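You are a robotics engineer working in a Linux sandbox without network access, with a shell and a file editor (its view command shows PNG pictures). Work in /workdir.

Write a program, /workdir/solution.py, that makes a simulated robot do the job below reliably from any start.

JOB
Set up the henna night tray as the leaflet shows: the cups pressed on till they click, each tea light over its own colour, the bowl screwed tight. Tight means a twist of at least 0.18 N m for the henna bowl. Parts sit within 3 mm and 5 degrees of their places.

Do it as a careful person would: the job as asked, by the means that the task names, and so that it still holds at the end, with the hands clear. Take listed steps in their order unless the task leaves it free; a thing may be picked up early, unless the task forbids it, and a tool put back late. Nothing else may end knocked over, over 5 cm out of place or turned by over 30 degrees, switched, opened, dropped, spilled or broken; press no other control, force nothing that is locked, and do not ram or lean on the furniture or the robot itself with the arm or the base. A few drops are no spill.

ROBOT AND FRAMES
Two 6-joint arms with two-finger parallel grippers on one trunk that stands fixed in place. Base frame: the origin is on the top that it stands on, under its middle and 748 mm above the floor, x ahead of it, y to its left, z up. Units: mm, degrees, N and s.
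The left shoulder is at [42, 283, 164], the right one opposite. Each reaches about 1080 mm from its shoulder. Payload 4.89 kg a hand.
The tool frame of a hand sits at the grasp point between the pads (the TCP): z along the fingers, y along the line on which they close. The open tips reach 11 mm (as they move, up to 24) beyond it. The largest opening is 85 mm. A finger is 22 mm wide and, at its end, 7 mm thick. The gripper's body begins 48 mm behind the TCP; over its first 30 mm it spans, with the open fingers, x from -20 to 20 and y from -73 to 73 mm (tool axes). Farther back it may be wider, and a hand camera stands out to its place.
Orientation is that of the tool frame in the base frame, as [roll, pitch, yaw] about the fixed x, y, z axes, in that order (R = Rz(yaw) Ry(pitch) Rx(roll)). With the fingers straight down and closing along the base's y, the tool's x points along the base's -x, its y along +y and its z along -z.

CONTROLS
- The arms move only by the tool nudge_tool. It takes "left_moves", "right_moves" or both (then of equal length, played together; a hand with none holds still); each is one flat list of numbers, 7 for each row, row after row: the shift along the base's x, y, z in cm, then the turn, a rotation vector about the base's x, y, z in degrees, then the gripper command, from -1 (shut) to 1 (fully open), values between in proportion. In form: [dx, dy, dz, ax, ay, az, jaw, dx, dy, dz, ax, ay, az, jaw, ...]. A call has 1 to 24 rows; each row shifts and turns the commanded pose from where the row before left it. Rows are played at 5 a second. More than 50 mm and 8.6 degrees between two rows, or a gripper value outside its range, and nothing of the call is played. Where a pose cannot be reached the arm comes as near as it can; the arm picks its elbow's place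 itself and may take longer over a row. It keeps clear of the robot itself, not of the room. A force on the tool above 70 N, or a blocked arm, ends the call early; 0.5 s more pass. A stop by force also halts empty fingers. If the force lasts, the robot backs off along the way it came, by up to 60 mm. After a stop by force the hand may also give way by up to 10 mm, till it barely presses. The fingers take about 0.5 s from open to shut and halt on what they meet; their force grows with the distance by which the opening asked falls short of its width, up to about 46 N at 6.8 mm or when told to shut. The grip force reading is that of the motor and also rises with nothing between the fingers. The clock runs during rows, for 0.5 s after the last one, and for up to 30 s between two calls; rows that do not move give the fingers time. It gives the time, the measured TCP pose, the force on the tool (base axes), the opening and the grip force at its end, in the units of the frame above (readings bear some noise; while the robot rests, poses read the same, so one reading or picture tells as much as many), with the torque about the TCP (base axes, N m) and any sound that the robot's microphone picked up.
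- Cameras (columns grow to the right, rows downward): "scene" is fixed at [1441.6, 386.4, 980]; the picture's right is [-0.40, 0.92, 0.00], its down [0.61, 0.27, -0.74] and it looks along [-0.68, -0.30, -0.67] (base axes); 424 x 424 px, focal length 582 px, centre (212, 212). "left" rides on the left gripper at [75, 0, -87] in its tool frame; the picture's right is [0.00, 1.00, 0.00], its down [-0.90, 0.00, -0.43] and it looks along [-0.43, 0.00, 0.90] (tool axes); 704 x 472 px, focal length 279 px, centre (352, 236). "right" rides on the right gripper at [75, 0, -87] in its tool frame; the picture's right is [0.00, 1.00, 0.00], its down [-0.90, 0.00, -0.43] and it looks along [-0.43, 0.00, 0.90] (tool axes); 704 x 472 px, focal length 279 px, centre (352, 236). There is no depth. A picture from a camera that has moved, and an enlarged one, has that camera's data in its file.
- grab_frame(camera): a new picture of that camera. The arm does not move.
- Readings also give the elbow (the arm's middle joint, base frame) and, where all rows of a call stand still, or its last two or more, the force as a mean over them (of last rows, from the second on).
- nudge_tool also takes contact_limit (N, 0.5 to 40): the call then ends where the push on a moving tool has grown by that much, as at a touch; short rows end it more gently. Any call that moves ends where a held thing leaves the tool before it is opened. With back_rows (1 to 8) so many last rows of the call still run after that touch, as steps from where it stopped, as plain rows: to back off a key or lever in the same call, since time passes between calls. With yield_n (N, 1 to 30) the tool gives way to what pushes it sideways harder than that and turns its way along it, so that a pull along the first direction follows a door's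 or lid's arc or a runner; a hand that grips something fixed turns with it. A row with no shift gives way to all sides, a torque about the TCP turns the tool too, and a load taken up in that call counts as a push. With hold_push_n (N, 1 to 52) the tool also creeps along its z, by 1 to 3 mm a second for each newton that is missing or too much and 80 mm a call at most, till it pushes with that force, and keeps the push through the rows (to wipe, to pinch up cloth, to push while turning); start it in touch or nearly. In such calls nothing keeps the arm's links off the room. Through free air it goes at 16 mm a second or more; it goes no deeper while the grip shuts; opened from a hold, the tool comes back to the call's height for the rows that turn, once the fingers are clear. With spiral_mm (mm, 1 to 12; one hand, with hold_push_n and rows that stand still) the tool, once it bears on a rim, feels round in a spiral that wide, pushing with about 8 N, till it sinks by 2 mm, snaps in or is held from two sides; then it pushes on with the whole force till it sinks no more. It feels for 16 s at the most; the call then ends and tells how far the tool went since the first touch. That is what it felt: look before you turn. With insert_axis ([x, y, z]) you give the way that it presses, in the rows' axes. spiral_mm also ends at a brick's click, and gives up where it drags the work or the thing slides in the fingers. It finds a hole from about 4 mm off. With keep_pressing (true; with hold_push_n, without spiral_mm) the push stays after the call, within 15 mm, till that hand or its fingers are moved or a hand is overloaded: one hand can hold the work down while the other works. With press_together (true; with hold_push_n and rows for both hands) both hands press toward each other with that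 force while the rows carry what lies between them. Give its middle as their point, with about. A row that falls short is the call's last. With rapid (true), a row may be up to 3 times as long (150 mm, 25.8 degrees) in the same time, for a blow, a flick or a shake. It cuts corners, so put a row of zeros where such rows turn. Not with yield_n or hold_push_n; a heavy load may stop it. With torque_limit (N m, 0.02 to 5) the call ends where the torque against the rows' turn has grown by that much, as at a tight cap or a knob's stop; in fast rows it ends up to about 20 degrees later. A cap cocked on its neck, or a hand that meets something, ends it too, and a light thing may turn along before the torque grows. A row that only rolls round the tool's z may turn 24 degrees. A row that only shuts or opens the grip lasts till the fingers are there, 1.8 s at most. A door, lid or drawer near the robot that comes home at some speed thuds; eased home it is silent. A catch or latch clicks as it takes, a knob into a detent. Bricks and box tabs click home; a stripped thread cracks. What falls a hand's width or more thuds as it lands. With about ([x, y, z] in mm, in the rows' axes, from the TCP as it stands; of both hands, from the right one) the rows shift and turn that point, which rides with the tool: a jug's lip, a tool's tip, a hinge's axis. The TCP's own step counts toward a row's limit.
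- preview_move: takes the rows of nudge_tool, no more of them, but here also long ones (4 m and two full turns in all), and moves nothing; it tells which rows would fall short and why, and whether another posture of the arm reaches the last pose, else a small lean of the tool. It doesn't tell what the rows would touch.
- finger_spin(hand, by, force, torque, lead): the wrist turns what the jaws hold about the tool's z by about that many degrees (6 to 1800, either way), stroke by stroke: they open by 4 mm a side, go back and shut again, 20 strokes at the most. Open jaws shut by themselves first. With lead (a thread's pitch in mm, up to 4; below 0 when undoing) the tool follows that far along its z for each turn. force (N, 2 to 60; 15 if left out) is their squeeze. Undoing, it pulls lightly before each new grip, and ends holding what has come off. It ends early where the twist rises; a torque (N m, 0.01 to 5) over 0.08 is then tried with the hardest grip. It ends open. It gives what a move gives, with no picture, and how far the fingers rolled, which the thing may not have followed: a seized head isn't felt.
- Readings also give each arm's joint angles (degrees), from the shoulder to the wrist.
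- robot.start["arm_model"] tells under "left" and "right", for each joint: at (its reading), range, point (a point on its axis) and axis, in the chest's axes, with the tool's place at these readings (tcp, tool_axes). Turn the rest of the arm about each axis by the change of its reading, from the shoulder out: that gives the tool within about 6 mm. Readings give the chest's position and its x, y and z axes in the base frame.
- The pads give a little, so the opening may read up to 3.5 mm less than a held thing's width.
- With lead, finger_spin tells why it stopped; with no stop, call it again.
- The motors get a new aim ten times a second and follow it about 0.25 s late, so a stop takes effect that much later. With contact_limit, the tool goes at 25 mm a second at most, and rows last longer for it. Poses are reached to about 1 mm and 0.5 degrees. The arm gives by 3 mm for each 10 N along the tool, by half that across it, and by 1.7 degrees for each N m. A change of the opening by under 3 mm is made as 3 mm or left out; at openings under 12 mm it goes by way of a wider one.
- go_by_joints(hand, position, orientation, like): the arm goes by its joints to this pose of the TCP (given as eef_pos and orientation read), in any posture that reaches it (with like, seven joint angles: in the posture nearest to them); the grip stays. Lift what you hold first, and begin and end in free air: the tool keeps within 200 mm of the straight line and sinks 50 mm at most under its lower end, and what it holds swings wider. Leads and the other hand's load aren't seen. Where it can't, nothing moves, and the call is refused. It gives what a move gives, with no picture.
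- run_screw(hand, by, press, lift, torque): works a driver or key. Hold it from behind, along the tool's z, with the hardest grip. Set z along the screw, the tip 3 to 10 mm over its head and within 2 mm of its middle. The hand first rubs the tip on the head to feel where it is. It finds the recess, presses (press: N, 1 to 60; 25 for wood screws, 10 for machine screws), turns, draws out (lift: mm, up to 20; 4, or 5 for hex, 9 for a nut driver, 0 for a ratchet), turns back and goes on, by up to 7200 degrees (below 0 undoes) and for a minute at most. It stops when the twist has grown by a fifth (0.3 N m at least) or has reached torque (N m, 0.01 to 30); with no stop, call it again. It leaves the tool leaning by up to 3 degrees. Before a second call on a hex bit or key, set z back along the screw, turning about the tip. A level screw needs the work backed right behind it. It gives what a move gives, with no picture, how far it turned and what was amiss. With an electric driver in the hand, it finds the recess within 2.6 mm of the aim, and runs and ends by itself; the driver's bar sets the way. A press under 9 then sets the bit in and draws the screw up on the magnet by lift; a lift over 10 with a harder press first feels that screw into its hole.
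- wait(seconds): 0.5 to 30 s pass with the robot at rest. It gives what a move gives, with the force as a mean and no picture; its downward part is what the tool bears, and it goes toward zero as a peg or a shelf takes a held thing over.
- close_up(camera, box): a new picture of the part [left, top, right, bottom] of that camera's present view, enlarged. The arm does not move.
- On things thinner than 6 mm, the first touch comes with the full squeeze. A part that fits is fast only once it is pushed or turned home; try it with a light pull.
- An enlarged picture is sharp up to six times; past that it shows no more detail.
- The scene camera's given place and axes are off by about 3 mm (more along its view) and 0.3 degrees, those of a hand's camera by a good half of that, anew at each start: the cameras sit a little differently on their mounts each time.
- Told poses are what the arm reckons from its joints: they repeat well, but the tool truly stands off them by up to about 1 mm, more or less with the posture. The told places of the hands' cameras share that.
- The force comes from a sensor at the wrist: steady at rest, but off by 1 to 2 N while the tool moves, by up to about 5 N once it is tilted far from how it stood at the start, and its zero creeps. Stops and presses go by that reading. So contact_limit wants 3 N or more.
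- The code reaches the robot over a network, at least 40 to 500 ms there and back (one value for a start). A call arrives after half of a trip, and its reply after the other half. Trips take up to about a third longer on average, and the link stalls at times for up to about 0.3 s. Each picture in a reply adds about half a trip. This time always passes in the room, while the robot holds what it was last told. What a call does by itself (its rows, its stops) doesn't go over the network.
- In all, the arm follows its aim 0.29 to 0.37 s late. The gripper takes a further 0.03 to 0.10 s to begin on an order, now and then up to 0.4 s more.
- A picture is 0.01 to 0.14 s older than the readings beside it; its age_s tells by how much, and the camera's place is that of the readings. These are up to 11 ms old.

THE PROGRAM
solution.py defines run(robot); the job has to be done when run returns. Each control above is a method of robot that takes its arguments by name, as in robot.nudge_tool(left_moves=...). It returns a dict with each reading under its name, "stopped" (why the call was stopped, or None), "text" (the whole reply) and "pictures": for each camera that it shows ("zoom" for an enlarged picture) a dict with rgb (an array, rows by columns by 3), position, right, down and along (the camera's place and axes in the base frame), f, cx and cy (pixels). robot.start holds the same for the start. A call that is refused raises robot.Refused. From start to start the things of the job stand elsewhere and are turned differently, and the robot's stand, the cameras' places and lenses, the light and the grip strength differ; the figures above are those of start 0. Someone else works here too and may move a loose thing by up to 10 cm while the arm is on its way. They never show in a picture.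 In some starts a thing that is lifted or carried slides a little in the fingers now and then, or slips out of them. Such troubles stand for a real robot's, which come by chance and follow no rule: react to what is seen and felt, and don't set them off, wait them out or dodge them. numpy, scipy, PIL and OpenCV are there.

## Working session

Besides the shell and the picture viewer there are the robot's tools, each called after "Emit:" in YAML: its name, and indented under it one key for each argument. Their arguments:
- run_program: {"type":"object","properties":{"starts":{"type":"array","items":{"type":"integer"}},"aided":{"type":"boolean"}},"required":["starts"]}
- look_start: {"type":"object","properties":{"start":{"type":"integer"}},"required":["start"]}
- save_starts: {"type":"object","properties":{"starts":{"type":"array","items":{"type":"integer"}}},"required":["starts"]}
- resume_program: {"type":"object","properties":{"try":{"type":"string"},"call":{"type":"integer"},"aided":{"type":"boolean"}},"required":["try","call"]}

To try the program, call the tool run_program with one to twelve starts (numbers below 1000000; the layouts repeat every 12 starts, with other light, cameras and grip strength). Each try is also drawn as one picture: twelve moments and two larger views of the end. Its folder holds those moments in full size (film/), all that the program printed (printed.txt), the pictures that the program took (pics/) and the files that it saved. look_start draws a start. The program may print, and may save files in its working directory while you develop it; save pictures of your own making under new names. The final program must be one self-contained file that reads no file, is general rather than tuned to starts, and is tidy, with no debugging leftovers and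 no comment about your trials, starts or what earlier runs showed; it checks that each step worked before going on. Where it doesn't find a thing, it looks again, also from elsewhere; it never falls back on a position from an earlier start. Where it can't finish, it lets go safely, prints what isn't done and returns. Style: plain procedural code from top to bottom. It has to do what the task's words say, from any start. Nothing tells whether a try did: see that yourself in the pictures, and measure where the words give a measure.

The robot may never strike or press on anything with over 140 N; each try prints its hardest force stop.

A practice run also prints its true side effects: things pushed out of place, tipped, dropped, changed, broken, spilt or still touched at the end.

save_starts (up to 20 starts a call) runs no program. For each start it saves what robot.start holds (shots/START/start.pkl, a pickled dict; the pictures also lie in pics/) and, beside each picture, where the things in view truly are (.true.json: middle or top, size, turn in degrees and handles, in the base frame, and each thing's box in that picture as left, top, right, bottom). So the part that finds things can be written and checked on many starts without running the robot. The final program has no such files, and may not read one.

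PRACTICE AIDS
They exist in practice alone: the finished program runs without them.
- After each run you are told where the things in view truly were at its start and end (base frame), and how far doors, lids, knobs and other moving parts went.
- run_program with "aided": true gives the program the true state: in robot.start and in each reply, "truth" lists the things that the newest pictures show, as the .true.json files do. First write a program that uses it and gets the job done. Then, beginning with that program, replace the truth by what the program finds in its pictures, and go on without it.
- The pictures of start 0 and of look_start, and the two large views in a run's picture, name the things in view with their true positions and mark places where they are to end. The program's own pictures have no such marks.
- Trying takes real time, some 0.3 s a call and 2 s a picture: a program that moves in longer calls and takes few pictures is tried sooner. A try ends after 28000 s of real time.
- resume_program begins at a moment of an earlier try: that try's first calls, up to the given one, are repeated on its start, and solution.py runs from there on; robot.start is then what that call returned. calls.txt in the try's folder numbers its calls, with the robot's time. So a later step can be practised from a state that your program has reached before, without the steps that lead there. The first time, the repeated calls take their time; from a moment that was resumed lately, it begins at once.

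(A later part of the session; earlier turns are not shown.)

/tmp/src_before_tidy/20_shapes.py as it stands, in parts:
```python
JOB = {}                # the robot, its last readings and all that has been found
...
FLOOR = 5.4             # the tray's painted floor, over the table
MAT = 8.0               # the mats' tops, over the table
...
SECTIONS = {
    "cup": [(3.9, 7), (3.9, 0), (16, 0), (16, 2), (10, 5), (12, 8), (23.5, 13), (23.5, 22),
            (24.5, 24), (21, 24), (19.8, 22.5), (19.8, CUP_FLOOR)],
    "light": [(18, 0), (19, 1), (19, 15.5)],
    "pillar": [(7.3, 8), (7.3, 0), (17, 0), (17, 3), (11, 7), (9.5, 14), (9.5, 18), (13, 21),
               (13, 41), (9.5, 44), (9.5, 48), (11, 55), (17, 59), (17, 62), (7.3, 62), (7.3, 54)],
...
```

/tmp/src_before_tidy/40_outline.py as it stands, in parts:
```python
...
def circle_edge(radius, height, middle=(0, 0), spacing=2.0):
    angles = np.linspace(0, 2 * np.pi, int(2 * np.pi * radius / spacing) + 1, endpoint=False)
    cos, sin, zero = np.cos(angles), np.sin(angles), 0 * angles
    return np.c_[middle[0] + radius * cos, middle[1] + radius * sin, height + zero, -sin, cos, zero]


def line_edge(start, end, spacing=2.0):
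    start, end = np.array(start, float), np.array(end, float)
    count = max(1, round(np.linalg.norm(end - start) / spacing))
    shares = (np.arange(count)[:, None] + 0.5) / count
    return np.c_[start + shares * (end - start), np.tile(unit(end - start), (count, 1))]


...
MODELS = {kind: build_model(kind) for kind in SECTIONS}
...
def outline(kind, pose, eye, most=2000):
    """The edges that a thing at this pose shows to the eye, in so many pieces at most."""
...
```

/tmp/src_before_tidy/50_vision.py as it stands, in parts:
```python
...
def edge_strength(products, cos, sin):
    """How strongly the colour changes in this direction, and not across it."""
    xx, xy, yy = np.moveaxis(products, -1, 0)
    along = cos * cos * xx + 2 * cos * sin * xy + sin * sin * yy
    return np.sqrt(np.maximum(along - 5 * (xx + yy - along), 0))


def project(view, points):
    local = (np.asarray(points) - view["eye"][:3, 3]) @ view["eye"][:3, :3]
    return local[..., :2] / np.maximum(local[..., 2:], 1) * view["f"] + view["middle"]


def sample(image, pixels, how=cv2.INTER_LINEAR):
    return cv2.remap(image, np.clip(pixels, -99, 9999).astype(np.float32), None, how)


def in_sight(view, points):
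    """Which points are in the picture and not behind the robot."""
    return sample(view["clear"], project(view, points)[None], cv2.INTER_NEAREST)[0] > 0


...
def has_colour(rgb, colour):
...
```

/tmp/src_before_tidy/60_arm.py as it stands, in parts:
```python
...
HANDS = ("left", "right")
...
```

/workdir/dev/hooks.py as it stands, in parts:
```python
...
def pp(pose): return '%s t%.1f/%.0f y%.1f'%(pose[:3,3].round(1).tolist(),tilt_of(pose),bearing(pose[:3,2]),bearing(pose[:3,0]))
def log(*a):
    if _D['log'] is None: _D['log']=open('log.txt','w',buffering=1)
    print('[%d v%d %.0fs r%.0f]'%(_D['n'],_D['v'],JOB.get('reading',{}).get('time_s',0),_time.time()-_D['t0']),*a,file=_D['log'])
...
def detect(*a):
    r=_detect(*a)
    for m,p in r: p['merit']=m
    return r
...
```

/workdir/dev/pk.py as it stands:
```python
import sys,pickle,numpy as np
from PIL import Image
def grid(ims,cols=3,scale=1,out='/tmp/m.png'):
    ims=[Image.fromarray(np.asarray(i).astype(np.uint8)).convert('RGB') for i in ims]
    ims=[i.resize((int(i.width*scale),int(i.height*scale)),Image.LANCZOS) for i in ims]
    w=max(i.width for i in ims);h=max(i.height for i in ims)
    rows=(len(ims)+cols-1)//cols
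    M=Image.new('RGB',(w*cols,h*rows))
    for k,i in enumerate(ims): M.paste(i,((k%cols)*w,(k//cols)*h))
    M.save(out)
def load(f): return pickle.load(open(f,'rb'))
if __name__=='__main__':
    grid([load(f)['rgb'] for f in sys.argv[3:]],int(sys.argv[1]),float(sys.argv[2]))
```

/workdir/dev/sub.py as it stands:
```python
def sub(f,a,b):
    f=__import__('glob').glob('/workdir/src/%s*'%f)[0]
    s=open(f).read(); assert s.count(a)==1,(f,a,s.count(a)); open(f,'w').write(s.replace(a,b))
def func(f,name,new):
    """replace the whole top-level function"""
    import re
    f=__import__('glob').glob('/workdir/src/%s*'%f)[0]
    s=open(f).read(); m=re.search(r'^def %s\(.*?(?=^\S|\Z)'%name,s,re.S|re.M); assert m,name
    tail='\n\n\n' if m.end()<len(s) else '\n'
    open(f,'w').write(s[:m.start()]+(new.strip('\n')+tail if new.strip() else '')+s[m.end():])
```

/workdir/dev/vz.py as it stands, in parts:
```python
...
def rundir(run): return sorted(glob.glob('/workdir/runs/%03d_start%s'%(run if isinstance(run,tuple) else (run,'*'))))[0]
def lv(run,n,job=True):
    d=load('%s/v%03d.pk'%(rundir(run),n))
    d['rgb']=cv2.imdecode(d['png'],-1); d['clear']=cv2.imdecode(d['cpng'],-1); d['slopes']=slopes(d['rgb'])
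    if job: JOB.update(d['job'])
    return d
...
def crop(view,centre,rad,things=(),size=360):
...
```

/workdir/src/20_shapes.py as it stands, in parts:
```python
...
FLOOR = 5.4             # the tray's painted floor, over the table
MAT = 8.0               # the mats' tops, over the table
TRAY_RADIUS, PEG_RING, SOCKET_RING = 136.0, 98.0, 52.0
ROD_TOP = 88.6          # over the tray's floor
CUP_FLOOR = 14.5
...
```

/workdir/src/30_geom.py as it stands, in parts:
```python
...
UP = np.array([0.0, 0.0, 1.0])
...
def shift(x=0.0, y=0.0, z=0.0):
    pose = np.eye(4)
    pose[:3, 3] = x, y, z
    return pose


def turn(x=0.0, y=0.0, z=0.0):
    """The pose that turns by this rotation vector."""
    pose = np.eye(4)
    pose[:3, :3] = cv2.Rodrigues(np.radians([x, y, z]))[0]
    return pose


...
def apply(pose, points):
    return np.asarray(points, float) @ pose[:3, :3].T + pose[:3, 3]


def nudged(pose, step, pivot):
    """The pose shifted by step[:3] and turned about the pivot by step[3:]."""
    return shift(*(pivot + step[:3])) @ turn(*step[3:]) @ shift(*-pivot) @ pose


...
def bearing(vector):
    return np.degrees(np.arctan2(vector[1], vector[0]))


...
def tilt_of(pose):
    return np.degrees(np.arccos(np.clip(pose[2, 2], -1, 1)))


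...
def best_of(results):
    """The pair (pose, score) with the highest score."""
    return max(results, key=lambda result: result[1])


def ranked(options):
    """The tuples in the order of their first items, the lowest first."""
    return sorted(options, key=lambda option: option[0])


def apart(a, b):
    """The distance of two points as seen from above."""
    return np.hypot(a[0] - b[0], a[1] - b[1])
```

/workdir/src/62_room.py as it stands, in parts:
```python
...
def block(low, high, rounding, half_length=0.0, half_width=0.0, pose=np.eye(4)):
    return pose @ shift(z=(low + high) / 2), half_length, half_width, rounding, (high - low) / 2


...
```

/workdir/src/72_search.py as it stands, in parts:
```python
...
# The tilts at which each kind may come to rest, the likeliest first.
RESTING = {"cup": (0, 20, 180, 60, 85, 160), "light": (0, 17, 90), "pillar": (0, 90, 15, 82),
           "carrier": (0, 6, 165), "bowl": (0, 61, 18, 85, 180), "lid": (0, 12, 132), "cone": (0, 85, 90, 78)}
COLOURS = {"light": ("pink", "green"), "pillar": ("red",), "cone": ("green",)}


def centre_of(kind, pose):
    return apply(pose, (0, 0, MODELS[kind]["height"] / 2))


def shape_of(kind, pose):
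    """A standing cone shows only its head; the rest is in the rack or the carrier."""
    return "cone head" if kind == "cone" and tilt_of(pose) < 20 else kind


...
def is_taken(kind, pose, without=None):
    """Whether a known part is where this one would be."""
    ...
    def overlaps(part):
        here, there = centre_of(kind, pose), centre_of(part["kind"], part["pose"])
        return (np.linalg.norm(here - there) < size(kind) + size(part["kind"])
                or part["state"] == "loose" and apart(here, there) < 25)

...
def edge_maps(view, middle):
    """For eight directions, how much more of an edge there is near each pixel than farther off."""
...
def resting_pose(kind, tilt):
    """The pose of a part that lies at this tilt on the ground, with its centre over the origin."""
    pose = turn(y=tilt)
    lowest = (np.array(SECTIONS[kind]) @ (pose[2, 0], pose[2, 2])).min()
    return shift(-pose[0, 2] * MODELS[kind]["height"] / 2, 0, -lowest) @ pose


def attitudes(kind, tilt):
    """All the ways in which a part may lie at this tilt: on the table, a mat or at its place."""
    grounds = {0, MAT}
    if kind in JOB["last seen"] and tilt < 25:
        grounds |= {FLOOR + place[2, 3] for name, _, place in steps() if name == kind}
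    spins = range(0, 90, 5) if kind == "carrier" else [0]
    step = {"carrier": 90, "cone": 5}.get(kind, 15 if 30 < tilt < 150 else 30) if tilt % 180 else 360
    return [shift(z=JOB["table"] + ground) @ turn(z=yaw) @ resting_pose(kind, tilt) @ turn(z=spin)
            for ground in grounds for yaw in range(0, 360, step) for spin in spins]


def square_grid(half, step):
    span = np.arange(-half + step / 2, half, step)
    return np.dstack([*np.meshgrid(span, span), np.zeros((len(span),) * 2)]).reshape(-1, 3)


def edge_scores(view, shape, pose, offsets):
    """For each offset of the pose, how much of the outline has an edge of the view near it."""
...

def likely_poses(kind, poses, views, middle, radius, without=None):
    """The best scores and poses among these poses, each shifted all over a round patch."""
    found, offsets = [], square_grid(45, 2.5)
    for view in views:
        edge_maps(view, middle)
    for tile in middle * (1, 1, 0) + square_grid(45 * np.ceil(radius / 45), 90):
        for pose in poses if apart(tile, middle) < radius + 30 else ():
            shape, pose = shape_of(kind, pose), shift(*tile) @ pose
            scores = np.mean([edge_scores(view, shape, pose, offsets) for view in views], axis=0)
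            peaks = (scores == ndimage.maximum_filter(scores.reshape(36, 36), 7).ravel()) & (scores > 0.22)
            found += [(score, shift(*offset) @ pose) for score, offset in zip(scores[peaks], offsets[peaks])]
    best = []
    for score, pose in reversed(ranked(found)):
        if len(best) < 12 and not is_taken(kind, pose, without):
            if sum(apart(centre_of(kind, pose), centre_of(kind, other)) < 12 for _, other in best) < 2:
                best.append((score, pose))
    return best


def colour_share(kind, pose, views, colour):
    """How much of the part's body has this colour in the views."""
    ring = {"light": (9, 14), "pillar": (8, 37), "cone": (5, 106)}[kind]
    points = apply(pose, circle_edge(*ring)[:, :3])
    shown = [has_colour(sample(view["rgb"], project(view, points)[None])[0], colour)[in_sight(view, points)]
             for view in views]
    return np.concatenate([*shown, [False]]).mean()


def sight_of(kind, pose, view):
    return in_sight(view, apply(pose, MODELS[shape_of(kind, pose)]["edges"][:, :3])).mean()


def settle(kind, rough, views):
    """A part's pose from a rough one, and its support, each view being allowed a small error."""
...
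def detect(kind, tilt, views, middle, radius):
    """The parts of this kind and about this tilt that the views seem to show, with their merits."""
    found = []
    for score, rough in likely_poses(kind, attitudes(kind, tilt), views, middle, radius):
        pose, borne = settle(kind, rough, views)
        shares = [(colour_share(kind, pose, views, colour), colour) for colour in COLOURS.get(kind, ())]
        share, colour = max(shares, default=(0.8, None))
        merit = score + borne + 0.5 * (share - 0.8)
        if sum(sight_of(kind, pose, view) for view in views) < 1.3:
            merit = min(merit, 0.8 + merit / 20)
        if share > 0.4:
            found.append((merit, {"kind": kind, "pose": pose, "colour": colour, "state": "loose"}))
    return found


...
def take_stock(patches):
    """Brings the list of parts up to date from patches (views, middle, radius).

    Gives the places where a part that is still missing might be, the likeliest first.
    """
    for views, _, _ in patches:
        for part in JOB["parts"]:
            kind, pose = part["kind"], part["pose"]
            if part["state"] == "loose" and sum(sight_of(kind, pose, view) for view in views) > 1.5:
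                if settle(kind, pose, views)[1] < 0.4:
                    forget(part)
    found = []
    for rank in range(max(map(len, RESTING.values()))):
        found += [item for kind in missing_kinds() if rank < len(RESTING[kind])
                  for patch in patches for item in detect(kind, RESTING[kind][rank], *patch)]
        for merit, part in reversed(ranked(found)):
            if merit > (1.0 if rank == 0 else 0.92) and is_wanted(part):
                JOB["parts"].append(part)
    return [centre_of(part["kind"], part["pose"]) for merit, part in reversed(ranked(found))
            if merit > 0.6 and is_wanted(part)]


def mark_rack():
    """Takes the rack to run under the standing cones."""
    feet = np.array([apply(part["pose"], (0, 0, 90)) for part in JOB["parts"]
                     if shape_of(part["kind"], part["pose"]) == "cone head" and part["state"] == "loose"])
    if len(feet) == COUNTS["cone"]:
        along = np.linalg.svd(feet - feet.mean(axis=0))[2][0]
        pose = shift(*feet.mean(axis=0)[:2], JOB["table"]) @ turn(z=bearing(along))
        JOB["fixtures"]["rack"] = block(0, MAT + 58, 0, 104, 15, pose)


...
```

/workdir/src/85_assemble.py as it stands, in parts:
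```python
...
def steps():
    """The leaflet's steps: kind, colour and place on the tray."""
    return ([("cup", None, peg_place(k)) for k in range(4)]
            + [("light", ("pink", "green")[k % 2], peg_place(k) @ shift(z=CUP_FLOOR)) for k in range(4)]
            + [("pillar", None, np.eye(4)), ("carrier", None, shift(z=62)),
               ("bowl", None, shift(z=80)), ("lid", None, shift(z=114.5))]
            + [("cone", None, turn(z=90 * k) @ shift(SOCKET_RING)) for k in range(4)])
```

```bash
cd /workdir && ./lg 24 5 461 500 200 | grep -v nudge_ | head -40; cat dev/vz.py
```

```text
[461 v140]  l 1  [570.9,185.5,214.0] [-179.9,-0.1,-135.7] F [0.4,0.1,0.3] Mz -0.01 w 19.2 0.0 
[461 v140] !! DROP cone [571.5,184.5,94.9] t0.4/134 y44.3
[461 v140] !! line_up Setback(dropped) 
[461 v140] > back_off (left)
[461 v140] > back_off (right)
[461 v140] > seek (cone)
[461 v140] > overlook ([571.47,184.54,12.08],170,180)
[462 v140]  l 9  [571.1,94.8,191.9] [-179.9,0.0,-179.9] F [0.3,0.2,0.4] Mz 0.01 w 85.2 0.1 
[464 v141]  l 7  [616.3,262.8,191.7] [180.0,0.1,150.0] F [-0.1,0.0,0.3] Mz 0.0 w 85.2 0.2 
[466 v142] TRUTH [([409.0,79.0,57.0],3),([334.0,86.0,57.0],0),([328.0,14.0,57.0],0),([569.0,175.0,7.0],85)]
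[466 v143] = overlook ([571.47,184.54,12.08],170,180) -> (v141,v142,v143)  
[466 v143] = take_stock ((((v141,v142,v143),[571.47,184.54,12.08],170))) -> () borne 0.85 
[466 v143] > make_room (cone)
[466 v143] = make_room (cone) -> False  
[466 v143] = choose_grasp (cone,[-0.0,-52.0,0.0] t0.0/0 y-90.0) -> (left,[98.0,-0.0,47.6] t108.0/180 y180.0,[625.7,183.3,0.1] t0.0/0 y60.0)  
[466 v143] > pick (cone,left,[98.0,-0.0,47.6] t108.0/180 y180.0)
[467 v143]  l 17  [549.7,132.2,71.6] [-179.9,-14.0,65.8] F [0.7,0.0,1.1] Mz 0.01 w 41.1 0.1 
[468 v144] = measure (cone,left) -> 0.68 borne 0.76 
[469 v144]  l 9 {cl: 5.0} [550.4,132.6,27.0] [179.9,-10.5,65.9] F [0.9,0.5,1.1] Mz 0.01 w 41.1 0.1 
[470 v145] = measure (cone,left) -> 0.09 borne 0.74 
[471 v145]  l 1  [550.3,132.5,27.0] [179.9,-10.5,65.9] F [0.6,0.4,0.7] Mz 0.0 w 21.9 17.6 
[472 v145]  l 2  [550.0,132.4,40.4] [179.9,-10.5,65.9] F [0.6,0.1,0.1] Mz -0.01 w 21.9 17.4 
[472 v145] > put_down (cone,[625.7,183.3,0.1] t0.0/0 y60.0)
[473 v145]  l 24  [597.9,159.7,163.0] [131.4,27.9,177.7] F [1.9,-0.7,1.5] Mz 0.17 w 21.9 16.9 
[474 v145]  l 11  [618.6,170.2,132.6] [-179.6,72.0,-119.6] F [2.3,-0.5,2.9] Mz 0.25 w 21.9 18.0 
[475 v145]  l 4 {cl: 4} [618.6,170.4,112.4] [-179.8,72.0,-119.7] F [2.8,-0.6,2.8] Mz 0.32 w 21.9 17.5 
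[476 v145]  l 8 {cl: 3} [618.7,170.3,108.1] [-179.7,72.1,-119.6] F [3.0,-0.4,3.5] Mz 0.31 w 21.9 17.5 [row 6 (left hand): TOUCH]
[476 v145] > let_go (left,loose)
[477 v145]  l 1  [618.7,170.3,108.1] [-179.7,72.1,-119.6] F [2.6,-0.9,3.2] Mz 0.32 w 41.1 0.0 
[478 v145]  l 4  [618.5,170.2,148.2] [-179.8,72.0,-119.7] F [2.2,-0.9,2.5] Mz 0.24 w 41.1 0.1 
[478 v145] = choose_grasp (cone,[-0.0,-52.0,0.0] t0.0/0 y-90.0) -> (left,[-0.0,-0.0,118.7] t180.0/90 y-165.0,None)  
[478 v145] > pick (cone,left,[-0.0,-0.0,118.7] t180.0/90 y-165.0)
[479 v145]  l 12  [625.9,182.7,164.2] [-179.6,0.1,-105.2] F [0.1,0.0,0.1] Mz -0.01 w 41.1 0.0 
[480 v146] !! measure Setback(the cone is no longer where it was) 
[480 v146] > back_off (left)
[481 v146]  l 10 {cl: 15} [625.8,182.9,208.7] [-179.7,0.1,-105.2] F [0.1,0.1,-0.2] Mz -0.02 w 41.1 0.2 
[481 v146] > back_off (right)
[481 v146] > seek (cone)
[481 v146] > overlook ([626.58,183.27,12.08],170,180)
[482 v146]  l 3  [626.8,183.4,192.0] [179.9,-0.2,-90.0] F [0.1,0.3,0.6] Mz 0.0 w 84.8 0.1 
import sys,glob,pickle,types
import numpy as np, cv2
from pk import grid,load
np.set_printoptions(suppress=True,linewidth=200,precision=2)
exec(compile(''.join(open(f).read() for f in sorted(glob.glob('/workdir/src/*.py'))),'all','exec'),globals())
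def draw(view,kind,pose,im=None,reach=.8):
    im=np.ascontiguousarray(view['rgb']).copy() if im is None else im
    P,N,g,px,_=match_edges(view,kind,pose,reach)
    for q,gg in zip(project(view,P),g):
        cv2.circle(im,tuple((q*16).round().astype(int).tolist()),20,(0,255,255) if abs(gg)<.3+.6*px else (255,255,255),-1,cv2.LINE_AA,4)
    return im
def pp(pose): return '%s tilt %.1f az %.0f yaw %.1f'%(pose[:3,3].round(2),tilt_of(pose),bearing(pose[:3,2]),bearing(pose[:3,0]))
def resid(kind,pose,views):
    out={}
    for v in views:
        P,N,g,px,_=match_edges(v,kind,pose,1.0); L=apply(np.linalg.inv(pose),P); n=N@pose[:3,:3]
        for l,nn,gg in zip(L,n,g):
            r=np.hypot(*l[:2])
            if np.isfinite(gg): out.setdefault((round(r,1),round(l[2],1)),[]).append((nn[:2]@l[:2]/r,nn[2],gg))
    for k,v in out.items():
        v=np.array(v)
        if len(v)>12:
            w=np.ones(len(v))
            for i in range(8):
                s=np.linalg.lstsq(np.r_[v[:,:2]*w[:,None],np.eye(2)*.3],np.r_[v[:,2]*w,0,0],rcond=None)[0]; e=v[:,:2]@s-v[:,2]; w=1/(1+(e/.15)**2)**.5
            print('   ',tuple(map(float,k)),len(v),'dr,dz',s,'res %.2f'%np.median(abs(e)))
def rundir(run): return sorted(glob.glob('/workdir/runs/%03d_start%s'%(run if isinstance(run,tuple) else (run,'*'))))[0]
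def lv(run,n,job=True):
    d=load('%s/v%03d.pk'%(rundir(run),n))
    d['rgb']=cv2.imdecode(d['png'],-1); d['clear']=cv2.imdecode(d['cpng'],-1); d['slopes']=slopes(d['rgb'])
    if job: JOB.update(d['job'])
    return d
def nviews(run): return len(glob.glob(rundir(run)+'/v*.pk'))
KN={'candle cup':'cup','tea light':'light','turned pillar':'pillar','cone carrier':'carrier','henna bowl':'bowl','domed lid':'lid','bridal henna cone':'cone','henna tray':'tray'}
def truth(run):
    t=load(rundir(run)+'/truth.pk')
    return t
def crop(view,centre,rad,things=(),size=360):
    c=project(view,centre); d=(centre-view['eye'][:3,3])@view['eye'][:3,2]; h=rad*view['f']/max(d,1); k=size/2/h
    M=np.array([[k,0,size/2-k*c[0]],[0,k,size/2-k*c[1]]])
    im=cv2.warpAffine(view['rgb'],M,(size,size),flags=cv2.INTER_CUBIC); cl=cv2.warpAffine(view['clear'],M,(size,size),flags=cv2.INTER_NEAREST)
    im[cl==0]=im[cl==0]//2+np.uint8([0,0,90])
    for kind,pose in things:
        P,N,g,px,_=match_edges(view,kind,pose,.8)
        for q,gg in zip(project(view,P)*k+M[:,2],g):
            cv2.circle(im,tuple((q*16).round().astype(int).tolist()),16,(0,255,255) if abs(gg)<.3+.6*px else (255,255,255),-1,cv2.LINE_AA,4)
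    return im
M15={'right':shift(-.27,-.59,-2.3)@turn(-.09,.12,-.17),'left':shift(.73,.17,1.2)@turn(-.04,.16,-.11)}
def oldview(f,cam):
    p=load(f); told=told_place(p); rgb=np.ascontiguousarray(p['rgb'])
    return {'rgb':rgb,'slopes':slopes(rgb),'eye':told@M15[cam],'f':p['f'],'middle':np.array([p['cx'],p['cy']])-.5,'clear':np.ones(rgb.shape[:2],np.uint8),'p':p}
def why(room,hand,pose,width):
    j=joints_for(hand,pose)
    if j is None: return (-100,'ik')
    column,upper,fore,wrist,palm,fingers=arm_balls(hand,j,width); trunk=np.vstack([column,upper]); whole=np.vstack([upper,fore,wrist,palm,fingers])
    return min((round(float(v),1),k) for k,v in dict(wt=gap(wrist,trunk)-38,pt=gap(palm,trunk)-34,ft=gap(fingers,trunk)-22,pf=gap(palm,fore)-10,oth=gap(whole,room["other"])-54,mast=gap(whole,MAST)-8,up=block_gap(room,upper),fore=block_gap(room,fore)-6,wr=block_gap(room,wrist)-6,palm=block_gap(room,palm)-6,fing=block_gap(room,fingers)-1).items())
JOB['barred']={h:[] for h in HANDS}
```

```bash
cd /workdir && cat > dev/cases.py <<'EOF'
from vz import *
import re
def case(run,start,call):
    """state and views at the first take_stock after the call that led to a grasp choice"""
    L=open(rundir((run,str(start)))+'/log.txt').read().split('\n'); vs=None
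    for l in L:
        m=re.match(r'\[(\d+) v(\d+)',l)
        if not m or int(m[1])<call: continue
        if '!! DROP' in l and vs is None: kind=l.split('DROP ')[1].split()[0]
        if '= overlook' in l: 
            vs=[int(x) for x in re.findall(r'v(\d+)',l.split('->')[1])]; a=re.search(r'\(\[(.*?)\], (\d+)',l); mid=np.array(eval(a[1])); rad=int(a[2])
            if 'first' not in locals(): first=(vs,mid,rad)
        if vs and ('make_room' in l or 'choose_grasp' in l):
            views=[lv((run,str(start)),n) for n in vs]; k=re.search(r'loose \[(.*?)\] t([\d.]+)/(-?\d+)',l)
            pose=shift(*eval(k[1]))@turn(z=float(k[3]))@turn(y=float(k[2]))
            part=dict(kind=kind,pose=pose,colour=None,state='loose'); JOB['parts'].append(part); JOB['barred']={h:[] for h in HANDS}
            return part,views,mid,rad
        if 'STEP FAILED' in l: break
    vs,mid,rad=first
    return dict(kind=kind),[lv((run,str(start)),n) for n in vs],mid,rad
BLOCKED=[(1,166),(1,389),(4,245),(5,325),(5,461),(6,391),(6,410),(6,431),(7,416),(8,255),(15,104),(15,727)]
LOST=[(0,450,(313,75,53)),(10,363,(477,107,24)),(11,81,(490,-131,16)),(14,423,(108,115,57)),(15,625,(483,20,135)),(21,424,(312,-77,27))]
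EOF
cat > /tmp/v1.py <<'EOF'
from cases import *
ims=[]
for s,c in BLOCKED:
    p,vs,_,_=case(24,s,c); v=max(vs[:2],key=lambda v:sight_of(p['kind'],p['pose'],v))
    im=crop(v,centre_of(p['kind'],p['pose']),90,size=250); cv2.putText(im,'%d/%d'%(s,c),(3,15),0,.55,(255,255,255),2); ims.append(im)
for s,c,t in LOST:
    p,vs,_,_=case(24,s,c)
    im=crop(vs[0],np.array(t,float),90,size=250); cv2.putText(im,'L %d/%d'%(s,c),(3,15),0,.55,(255,255,255),2); ims.append(im)
grid(ims,6)
EOF
./py /tmp/v1.py
```

```text
(no output)
```

View /tmp/m.png

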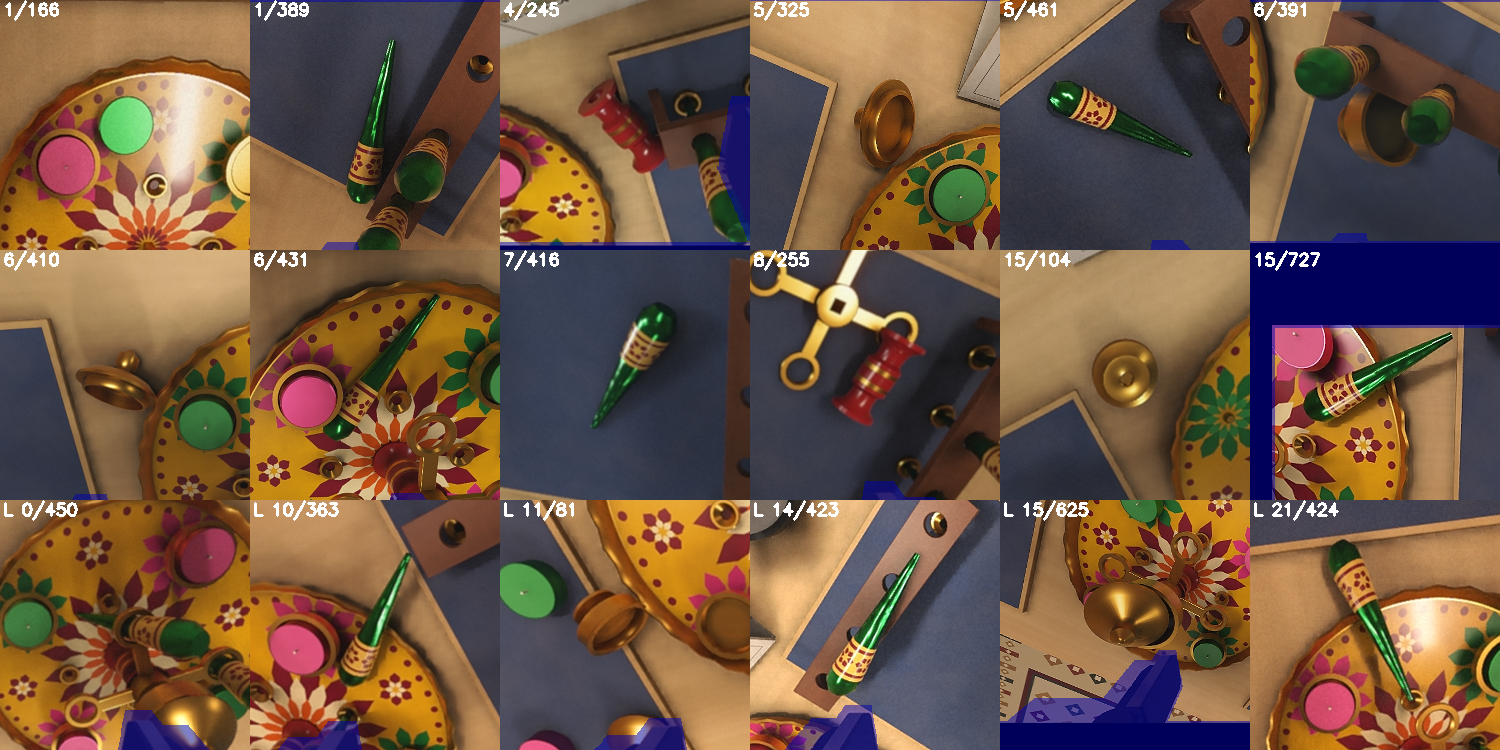

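```bash
cd /workdir && grep -h TRUTH runs/024_start*/log.txt | grep -oE '\], (1[0-9][0-9]|[2-9][0-9])\)' | sort | uniq -c | sort -k3 -n | tr -s ' \n' ' '; echo
for x in "0 450" "10 363" "11 81" "14 423" "15 625" "21 424"; do set -- $x; ./lg 24 $1 $2 $(($2+12)) 200 | grep TRUTH | head -1; done
cat > /tmp/e5.py <<'EOF'
from sub import *
sub('72','''RESTING = {"cup": (0, 20, 180, 60, 85, 160), "light": (0, 17, 90), "pillar": (0, 90, 15, 82),
           "carrier": (0, 6, 165), "bowl": (0, 61, 18, 85, 180), "lid": (0, 12, 132), "cone": (0, 85, 90, 78)}
COLOURS = {"light": ("pink", "green"), "pillar": ("red",), "cone": ("green",)}
''','''RESTING = {"cup": (0, 20, 60, 180, 40, 80, 160, 100), "light": (0, 17, 90, 35, 55),
           "pillar": (0, 90, 15, 80, 70), "carrier": (0, 6, 14, 22), "bowl": (0, 61, 18, 80, 45, 180),
           "lid": (0, 12, 130, 28, 112, 148, 45),
           "cone": (0, 85, 91, 78, 12, 98, 71, 105, 64, 112, 24, 56, 48, 36)}
# The coloured kinds: their colours, and a circle (radius, height) on which these show.
COLOURS = {"light": ("pink", "green"), "pillar": ("red",), "cone": ("green",)}
COLOURED_AT = {"light": (9, 14), "pillar": (8, 37), "cone": (5, 106)}
''')
func('72','attitudes','''
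def attitudes(kind, tilt):
    """All the ways in which a part may lie at this tilt; a dropped one may lie on other things."""
    grounds = {0, MAT}
    if kind in JOB["last seen"] and tilt < 25:
        grounds |= {FLOOR + place[2, 3] for name, _, place in steps() if name == kind}
    if kind in JOB["last seen"] and kind == "cone" and 75 < tilt < 95:
        grounds |= {2 * MAT, RACK_TOP}
    spins = range(0, 90, 5) if kind == "carrier" else [0]
    step = {"carrier": 45, "cone": 5 if tilt > 20 else 20}.get(kind, 15 if 30 < tilt < 150 else 30)
    return [shift(z=JOB["table"] + ground) @ turn(z=yaw) @ resting_pose(kind, tilt) @ turn(z=spin)
            for ground in grounds for yaw in (range(0, 360, step) if tilt % 180 else [0]) for spin in spins]
''')
sub('20','''MAT = 8.0               # the mats' tops, over the table
''','''MAT = 8.0               # the mats' tops, over the table
RACK_TOP = 58.0         # of the cones' rack, over the table
''')
func('72','likely_poses','''
def colour_allows(kind, pose, views, offsets):
    """For each offset of the pose, whether no view rules the part out by its colour."""
    allowed = np.ones(len(offsets), bool)
    for view in views if kind in COLOURS else ():
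        points = apply(pose, circle_edge(*COLOURED_AT[kind], spacing=12)[:, :3])
        rgb = sample(view["rgb"], project(view, points[:, None] + offsets))
        shown = np.any([has_colour(rgb, colour) for colour in COLOURS[kind]], axis=(0, 1))
        allowed &= shown | ~in_sight(view, points[0] + offsets) | (view["camera"] == "scene")
    return allowed


def likely_poses(kind, poses, views, middle, radius, without=None):
    """The best scores and poses among these poses, each shifted all over a round patch."""
    found, offsets = [], square_grid(45, 2.5)
    for view in views:
        edge_maps(view, middle)
    for tile in middle * (1, 1, 0) + square_grid(45 * np.ceil(radius / 45), 90):
        for pose in poses if apart(tile, middle) < radius + 30 else ():
            shape, pose = shape_of(kind, pose), shift(*tile) @ pose
            scores = np.mean([edge_scores(view, shape, pose, offsets) for view in views], axis=0)
            peaks = (scores == ndimage.maximum_filter(scores.reshape(36, 36), 7).ravel()) & (scores > 0.22)
            found += [(score, shift(*offset) @ pose) for score, offset in zip(scores[peaks], offsets[peaks])]
    best = []
    for score, pose in reversed(ranked(found)):
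        if len(best) < 12 and not is_taken(kind, pose, without):
            if sum(apart(centre_of(kind, pose), centre_of(kind, other)) < 12 for _, other in best) < 2:
                best.append((score, pose))
    return best
''')
EOF
./py /tmp/e5.py; cat par; nproc
cat > dev/t_lost.py <<'EOF'
from cases import *
import time
from multiprocessing import Pool
def one(x):
    s,c,t=x; p,vs,mid,rad=case(24,s,c); k=p['kind']; out=['%s %d/%d off %.0f'%(k,s,c,apart(mid,t))]; t0=time.time()
    for tilt in RESTING[k]:
        f=detect(k,tilt,vs,mid,rad)
        good=[(round(m,2),round(tilt_of(q['pose'])),round(np.linalg.norm(centre_of(k,q['pose'])-t)),[round(sight_of(k,q['pose'],v),1) for v in vs]) for m,q in f if np.linalg.norm(centre_of(k,q['pose'])-t)<15]
        bad=[round(m,2) for m,q in f if np.linalg.norm(centre_of(k,q['pose'])-t)>=15]
        if good or max(bad,default=0)>.7: out.append('%d:%s|%s'%(tilt,max(good,default=''),max(bad,default='')))
    return ' '.join(out).replace('np.float64','').replace('(','').replace(')','').replace(', ',',')+' %.0fs'%(time.time()-t0)
if __name__=='__main__':
    for r in Pool(6).map(one,LOST): print(r)
EOF
./py dev/t_lost.py
```

```text
 1 ], 20) 6 ], 21) 28 ], 23) 4 ], 29) 2 ], 56) 6 ], 61) 41 ], 72) 24 ], 85) 1 ], 89) 14 ], 98) 12 ], 101) 14 ], 108) 4 ], 129) 2 ], 167) 4 ], 180) 
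[455 v134] TRUTH [([390.0,87.0,57.0],2),([313.0,75.0,53.0],23),([543.0,305.0,60.0],0),([577.0,342.0,60.0],0)]
[368 v105] TRUTH [([532.0,32.0,63.0],0),([477.0,107.0,24.0],101),([460.0,292.0,66.0],0),([464.0,342.0,66.0],0)]
[87 v29] TRUTH [([575.0,-390.0,17.0],0),([488.0,-142.0,22.0],72),([449.0,-64.0,14.0],0)]
[429 v119] TRUTH [([400.0,-65.0,57.0],0),([395.0,7.0,57.0],2),([321.0,5.0,57.0],0),([108.0,115.0,57.0],85)]
[631 v207] TRUTH [([483.0,20.0,135.0],18)]
[429 v121] TRUTH [([422.0,60.0,63.0],0),([348.0,61.0,63.0],3),([312.0,-77.0,27.0],108),([573.0,344.0,66.0],0)]
#!/bin/bash
cd /workdir; (./py $1 0 1 14 4 5 6 > /tmp/a.txt 2>&1 &  ./py $1 7 8 21 10 11 15 > /tmp/b.txt 2>&1; wait); cat /tmp/a.txt /tmp/b.txt | cut -c1-400
2
cone 0/450 off 3 0:0.77,2,14,[1.0,1.0,1.0]|0.71 12:0.95,15,6,[1.0,1.0,1.0]|0.75 24:0.78,23,6,[1.0,1.0,1.0]| 36:0.62,36,9,[1.0,1.0,1.0]|0.59 455s
cone 10/363 off 11 85:0.7,87,3,[1.0,1.0,1.0]|0.67 91:0.8,93,5,[1.0,1.0,1.0]|0.72 78:0.62,79,12,[1.0,1.0,1.0]|0.66 98:0.94,100,1,[1.0,1.0,1.0]|0.63 71:0.37,72,8,[1.0,1.0,1.0]|0.58 105:0.8,102,3,[1.0,1.0,1.0]|0.54 457s
cup 11/81 off 58 40:0.51,41,10,[1.0,1.0,1.0]|0.72 80:0.74,77,13,[1.0,1.0,1.0]|0.85 100:0.68,102,6,[1.0,1.0,1.0]|0.85 101s
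cone 14/423 off 10 85:1.03,85,1,[1.0,1.0,1.0]|0.54 91:0.88,89,4,[1.0,1.0,1.0]|0.58 78:0.63,78,9,[1.0,1.0,1.0]|0.61 24:|0.79 56:|0.85 48:|0.88 36:|0.85 457s
lid 15/625 off 5 12:|0.78 130:|0.86 91s
cone 21/424 off 73 85:0.7,85,14,[1.0,1.0,1.0]|0.68 91:0.76,96,2,[1.0,1.0,1.0]|0.65 78:0.55,78,10,[1.0,1.0,1.0]|0.72 98:0.75,98,5,[1.0,1.0,1.0]|0.62 473s
```

```bash
cd /workdir && cat > /tmp/v2.py <<'EOF'
from cases import *
ims=[]
for s,c,t,tilt in [(0,450,(313,75,53),23),(11,81,(488,-142,22),72),(15,625,(483,20,135),18),(21,424,(312,-77,27),108)]:
    p,vs,mid,rad=case(24,s,c); k=p['kind']; t=np.array(t,float)
    for v in vs: edge_maps(v,mid)
    cand=[]
    for yaw in range(0,360,3):
        pose=shift(*t)@turn(z=yaw)@turn(y=tilt)@shift(z=-MODELS[k]['height']/2)
        sc=[edge_scores(v,shape_of(k,pose),pose,square_grid(3,2)) for v in vs]; i=np.mean(sc,0).argmax()
        cand.append((np.mean(sc,0).max(),pose,np.array(sc)[:,i]))
    sc,pose,per=ranked(cand)[-1]; pose,b=settle(k,pose,vs)
    low=(np.array(SECTIONS[k])@(-np.sin(np.radians(tilt)),np.cos(np.radians(tilt)))).min()+pose[2,3]-JOB['table']
    print(k,s,round(sc,2),per,round(b,2),pp(pose),'low',round(low,1),'taken',is_taken(k,pose),k=='cone' and colour_share(k,pose,vs,'green'))
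    ims+=[crop(v,t,70 if k=='cone' else 45,[(k,pose)],250) for v in vs]
grid(ims,6)
EOF
./py /tmp/v2.py
```

```text
cone 0 0.45 [0.46 0.55 0.34] 0.51 [296.79  56.6   -0.64] tilt 23.6 az 50 yaw 51.0 low 5.8 taken False 0.9795918367346939
cup 11 0.5 [0.52 0.49 0.48] 0.64 [ 486.18 -153.04   17.5 ] tilt 71.5 az 81 yaw 81.0 low 2.9 taken False False
lid 15 0.54 [0.58 0.54 0.51] 0.8 [483.41  14.93 117.24] tilt 17.7 az 91 yaw 96.0 low 116.9 taken True False
cone 21 0.5 [0.47 0.53 0.51] 0.67 [340.8  -28.7   45.39] tilt 108.1 az -121 yaw 60.0 low 2.7 taken False 0.12244897959183673
```

View /tmp/m.png

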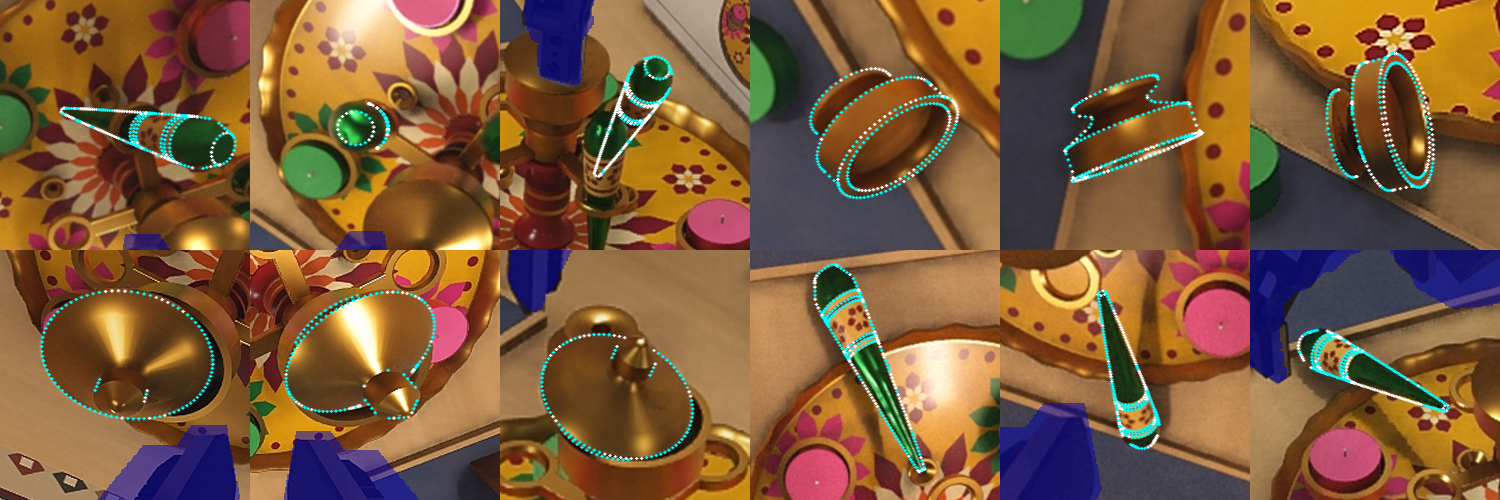

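```bash
cd /workdir && cat > /tmp/e6.py <<'EOF'
from sub import *
sub('72','''# The coloured kinds: their colours, and a circle (radius, height) on which these show.
COLOURS = {"light": ("pink", "green"), "pillar": ("red",), "cone": ("green",)}
COLOURED_AT = {"light": (9, 14), "pillar": (8, 37), "cone": (5, 106)}
''','''# The kinds that are not of brass: their colours, and the lines on which these show.
COLOURS = {"light": ("pink", "green"), "pillar": ("red",), "cone": ("green",)}
COLOURED = {"light": circle_edge(9, 14), "pillar": circle_edge(8, 37), "cone head": circle_edge(5, 106),
            "cone": np.vstack([circle_edge(5, 106, spacing=5), line_edge(20 * UP, 68 * UP, 4)])}
''')
func('72','edge_maps','''
def add_maps(view, middle):
    """Gives the view its maps for the search: of the colours, and of the edges in eight directions.

    The latter tell how much more of an edge there is near each pixel than farther off.
    """
    if "edges" in view:
        return
    pixel, maps = np.linalg.norm(middle - view["eye"][:3, 3]) / view["f"], []
    near = cv2.getStructuringElement(cv2.MORPH_ELLIPSE, (2 * int(1.6 / pixel + 0.7) + 1,) * 2)
    for cos, sin, _ in map(heading, np.arange(0, 180, 22.5)):
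        strength = edge_strength(view["slopes"], -sin, cos) ** 2
        edge = cv2.dilate(np.float32(strength / (strength + 80)), near)
        edge = edge - 0.8 * cv2.blur(edge, (int(28 / pixel),) * 2)
        maps.append(np.where(view["clear"], edge, np.float32(0.2)))
    view["edges"] = np.array(maps)
    for kind, colours in COLOURS.items():
        view[kind] = np.any([view["clear"] == 0, *(has_colour(view["rgb"], name) for name in colours)], axis=0)
''')
func('72','edge_scores','''
def pixels_at(view, points, offsets):
    """For each offset, the rows and columns at which the points show."""
    middle = points.mean(axis=0)
    pixels, moves = project(view, points), project(view, middle + offsets) - project(view, middle) + 0.5
    return tuple(np.clip(pixels[:, k] + moves[:, k, None], 0, size - 1).astype(int)
                 for k, size in zip((1, 0), view["clear"].shape))


def edge_scores(kind, pose, views, offsets):
    """For each offset of the pose, how much of the outline has an edge of the views near it."""
    scores = []
    for view in views:
        edges = outline(shape_of(kind, pose), pose, view["eye"][:3, 3], 90)
        ways = project(view, edges[:, :3] + edges[:, 3:]) - project(view, edges[:, :3])
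        rows, columns = pixels_at(view, edges[:, :3], offsets)
        scores.append(view["edges"][np.round(bearing(ways.T) / 22.5).astype(int) % 8, rows, columns])
    return np.mean([score.mean(axis=1) for score in scores], axis=0)
''')
func('72','colour_allows','''
def colour_allows(kind, pose, views, offsets):
    """For each offset of the pose, whether the colours there would do for this kind."""
    if kind not in COLOURS:
        return np.ones(len(offsets), bool)
    points = apply(pose, COLOURED[shape_of(kind, pose)][::3, :3])
    return np.mean([view[kind][pixels_at(view, points, offsets)] for view in views], axis=(0, 2)) > 0.35
''')
sub('72','edge_maps(view, middle)\n    for tile','add_maps(view, middle)\n    for tile')
sub('72','''            shape, pose = shape_of(kind, pose), shift(*tile) @ pose
            scores = np.mean([edge_scores(view, shape, pose, offsets) for view in views], axis=0)
''','''            pose, scores = shift(*tile) @ pose, np.zeros(len(offsets))
            allowed = colour_allows(kind, pose, views, offsets)
            if not allowed.any():
                continue
            scores[allowed] = edge_scores(kind, pose, views, offsets[allowed])
''')
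sub('72','''def colour_share(''','''def climb(kind, pose, views):
    """Tips and shifts a pose step by step for as long as its edge score grows; gives both."""
    offsets, angle, best = square_grid(2.25, 1.5), 2.5 if kind == "cone" else 5, (pose, -1.0)
    moves = np.diag([0, 0, 2, angle, angle, angle])[1:]
    for _ in range(8):
        for move in np.vstack([moves, -moves[1:]]):
            trial = nudged(pose, move, centre_of(kind, pose))
            scores = edge_scores(kind, trial, views, offsets)
            best = best_of([best, (shift(*offsets[scores.argmax()]) @ trial, scores.max())])
        if best[0] is pose:
            break
        pose = best[0]
    return best


def colour_share(''')
sub('72','''    ring = {"light": (9, 14), "pillar": (8, 37), "cone": (5, 106)}[kind]
    points = apply(pose, circle_edge(*ring)[:, :3])
''','''    points = apply(pose, COLOURED[shape_of(kind, pose)][:, :3])
''')
sub('72','''        pose, borne = settle(kind, rough, views)
        shares =''','''        if tilt:
            rough, score = climb(kind, rough, views)
        pose, borne = settle(kind, rough, views)
        shares =''')
sub('72','np.linalg.norm(here - there) < size(kind) + size(part["kind"])','np.linalg.norm(here - there) < size(kind) + size(part["kind"]) - 5')
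sub('72','''    found = []
    for rank in range(max(map(len, RESTING.values()))):
''','''    found, last = [], max(map(len, RESTING.values())) - 1
    for rank in range(last + 1):
''')
sub('72','(1.0 if rank == 0 else 0.92)','(0.94 if rank == last else 1.05 if rank else 1.0)')
sub('72','block(0, MAT + 58, 0, 104, 15, pose)','block(0, RACK_TOP + 2, 0, 104, 15, pose)')
EOF
./py /tmp/e6.py; ./lint; sed -i 's/Pool(6)/Pool(2)/; s/,\[round(sight_of(k,q\[.pose.\],v),1) for v in vs\]//' dev/t_lost.py; sed -i 's/(490,-131,16)/(488,-142,22)/' dev/cases.py; ./py dev/t_lost.py; cat dev/t_stock.py; python3 -c "
import json
for t in json.load(open('shots/0/pics/000_scene.true.json'))['things']: print(t['name'],end='; ')"
```

```text
long 1103         view[kind] = np.any([view["clear"] == 0, *(has_colou
cone 0/450 off 3 0:0.77,2,14|0.71 12:1.06,18,5|0.85 24:1.07,19,4|0.48 36:0.76,34,10|0.61 130s
cone 10/363 off 11 85:1.13,101,1|0.49 91:1.15,101,1|0.5 78:0.66,83,8|0.45 98:1.16,100,1|0.54 71:0.48,75,7|0.37 105:1.14,101,1|0.51 112:1.13,101,1|0.48 132s
cup 11/81 off 64 60:0.65,61,8|0.64 40:0.52,41,6|0.75 80:1.17,73,1|0.85 100:0.75,102,11|0.85 35s
cone 14/423 off 10 85:1.24,85,1|0.55 91:1.28,84,1|0.57 78:0.97,87,3|0.58 24:0.42,31,14|0.55 56:|0.86 48:|0.88 36:|0.85 124s
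lid 15/625 off 5 12:1.4,17,1|0.76 130:|0.74 112:|0.83 45:|0.72 29s
cone 21/424 off 73 85:0.93,96,5|0.67 91:0.95,99,4|0.56 78:0.74,87,12|0.49 98:1.06,108,1|0.5 71:0.56,77,10|0.48 105:1.1,108,1| 64:0.42,67,8| 112:1.11,110,2|0.32 24:|0.9 48:0.5,49,8|0.57 151s
from vz import *
import time
for s in sys.argv[1:]:
  r=(8,s) if s!='15' else 7
  n=nviews(r); T=truth(r) or []; P=[]; t0=time.time()
  for k in (n-5,n-2):
    V=[lv(r,i) for i in range(k,k+3)]
    P.append((V,min((m[0][:3,3] for m in JOB['mats']),key=lambda m:apart(m,V[0]['eye'][:3,3])),260))
  JOB['parts']=[]
  h=take_stock(P)
  out=[]
  for p in JOB['parts']:
    c=centre_of(p['kind'],p['pose']); e=min([np.linalg.norm(t['centre']-c) for t in T if KN[t['name']]==p['kind']]+[99])
    if p['merit']<1.15 or e>2.5: out.append('%s %.2f e%.0f t%.0f'%(p['kind'],p['merit'],e,tilt_of(p['pose'])))
  print(s,'%.0fs'%(time.time()-t0),missing_kinds(),[x.round() for x in h[:3]],'; '.join(out))
  pickle.dump(dict(JOB),open('/workdir/dev/job%s.pk'%s,'wb'))
henna tray; turned pillar; cone carrier; domed lid; bridal henna cone; tea light; bridal henna cone; tea light; bridal henna cone; tea light; bridal henna cone; tea light; henna bowl; candle cup; candle cup; candle cup; 
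```

```bash
cd /workdir && for s in 1 15 0; do echo == $s; grep -n -m1 -B9 'no clear way' runs/024_start$s/log.txt | sed -E 's/^[0-9]+.//; s/ [0-9]+s r[0-9]+\]/]/; s/, /,/g' | cut -c1-210; done; echo; grep -E 'choose_grasp|measure |!!' runs/024_start21/log.txt | grep -B14 -m1 'no good\|pillar' | sed -E 's/ [0-9]+s r[0-9]+\]/]/; s/, /,/g' | grep choose | cut -c1-220
```

```text
== 1
[256 v78]    . nudge_ r 8 {'contact_limit': 3} [146.5,15.6,246.5] [-150.2,0.2,-89.4] F [-0.3,0.0,-1.9] Mz -0.02 w 2.7 46.9 
[257 v78]    . nudge_ r 1  [146.5,15.6,246.5] [-150.2,0.2,-89.4] F [0.2,0.1,1.0] Mz -0.02 w 44.9 0.1 
[258 v78]    . nudge_ r 5  [121.0,14.8,290.0] [-150.2,0.2,-89.4] F [-0.3,0.8,0.2] Mz -0.08 w 44.9 0.1 
[259 v78] TRUTH [([603.0,496.0,15.0],61)]
[260 v80] = measure_leaflet (right) -> 5.10 borne 0.82 
[260 v80] = make_room (<bowl  loose [598.9,479.2,4.9] t60.3/74 y75.0>) -> True  
[260 v80] = choose_grasp (<bowl  loose [598.9,479.2,4.9] t60.3/74 y75.0>,[0.0,0.0,80.0] t0.0/0 y0.0) -> (left,[-0.0,-0.0,43.8] t180.0/90 y180.0,None)  
[260 v80] > pick (<bowl  loose [598.9,479.2,4.9] t60.3/74 y75.0>,left,[-0.0,-0.0,43.8] t180.0/90 y180.0)
[261 v80]    . nudge_ r 12  [163.9,-239.0,709.4] [179.9,-0.1,-160.2] F [0.3,0.1,0.0] Mz -0.01 w 44.9 0.1 
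[261 v80] !! pick Setback('no clear way for the left hand') 
== 15
[755 v275] > back_off (right)
[755 v275] > seek (cone)
[755 v275] > make_room (<cone green loose [412.5,198.0,23.2] t97.2/-68 y113.6>)
[755 v275] = make_room (<cone green loose [412.5,198.0,23.2] t97.2/-68 y113.6>) -> False  
[755 v275] !! choose_grasp Setback('the cone cannot be taken where it lies') 
[755 v275] !! STEP FAILED (15,'cone',None)
[755 v275] > back_off (left)
[755 v275] > back_off (right)
[755 v275] > put_leaflet_back ()
[755 v275] !! put_leaflet_back Setback('no clear way for the right hand') 
== 0
[571 v201] > overlook ([509.37,415.6,12.83],170,180)
[572 v201]    . nudge_ l 8  [464.7,337.2,192.9] [180.0,0.0,-29.7] F [0.0,-0.6,0.0] Mz 0.02 w 85.1 0.0 
[574 v202]    . nudge_ l 24  [464.8,337.9,192.9] [-180.0,0.0,150.0] F [-0.4,-0.5,0.0] Mz 0.04 w 85.1 0.0 
[575 v202]    . nudge_ l 1  [464.8,337.9,192.9] [-180.0,0.0,150.0] F [-0.3,-0.2,0.0] Mz 0.04 w 85.1 0.1 
[577 v203] TRUTH [([390.0,87.0,57.0],2),([313.0,75.0,53.0],23),([543.0,305.0,60.0],0),([577.0,342.0,60.0],0)]
[577 v204] = overlook ([509.37,415.6,12.83],170,180) -> (v202,v203,v204)  
[577 v204] = take_stock ((((v202,v203,v204),[509.37,415.6,12.83],170))) -> () borne 0.52 
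[577 v204] > overlook ([314.37,467.85,12.83],170,180)
[578 v204]    . nudge_ l 17  [157.3,235.5,708.9] [179.7,-0.1,157.4] F [0.4,-0.5,0.5] Mz 0.02 w 85.1 0.0 
[578 v204] !! overlook Setback('no clear way for the right hand') 

[224 v68] = choose_grasp (<light green loose [154.0,-278.4,6.1] t0.2/82 y0.1>,[69.3,-69.3,14.5] t0.0/0 y0.0) -> (left,[2.4,-0.0,30.2] t168.0/180 y75.3,[154.1,-277.9,5.6] t0.0/0 y-15.0)  
[235 v70] = choose_grasp (<light green loose [154.5,-278.3,5.6] t0.1/-165 y-15.3>,[69.3,-69.3,14.5] t0.0/0 y0.0) -> (left,[2.4,-0.0,30.2] t168.0/180 y90.0,[154.1,-277.9,5.6] t0.0/0 y-30.0)  
[246 v72] = choose_grasp (<light green loose [154.1,-278.2,5.9] t0.1/150 y-29.7>,[69.3,-69.3,14.5] t0.0/0 y0.0) -> (left,[2.4,-0.0,30.2] t168.0/180 y104.7,[154.1,-277.9,5.6] t0.0/0 y-45.0)  
[258 v74] = choose_grasp (<light green loose [154.4,-278.2,5.8] t0.1/104 y-44.8>,[69.3,-69.3,14.5] t0.0/0 y0.0) -> (left,[-0.0,-0.0,30.5] t180.0/90 y150.0,None)  
[272 v78] = choose_grasp (<pillar red loose [653.5,252.5,5.9] t0.2/159 y0.0>,[0.0,0.0,0.0] t0.0/0 y0.0) -> (left,[-0.0,-0.0,74.0] t180.0/90 y120.0,None)  
```

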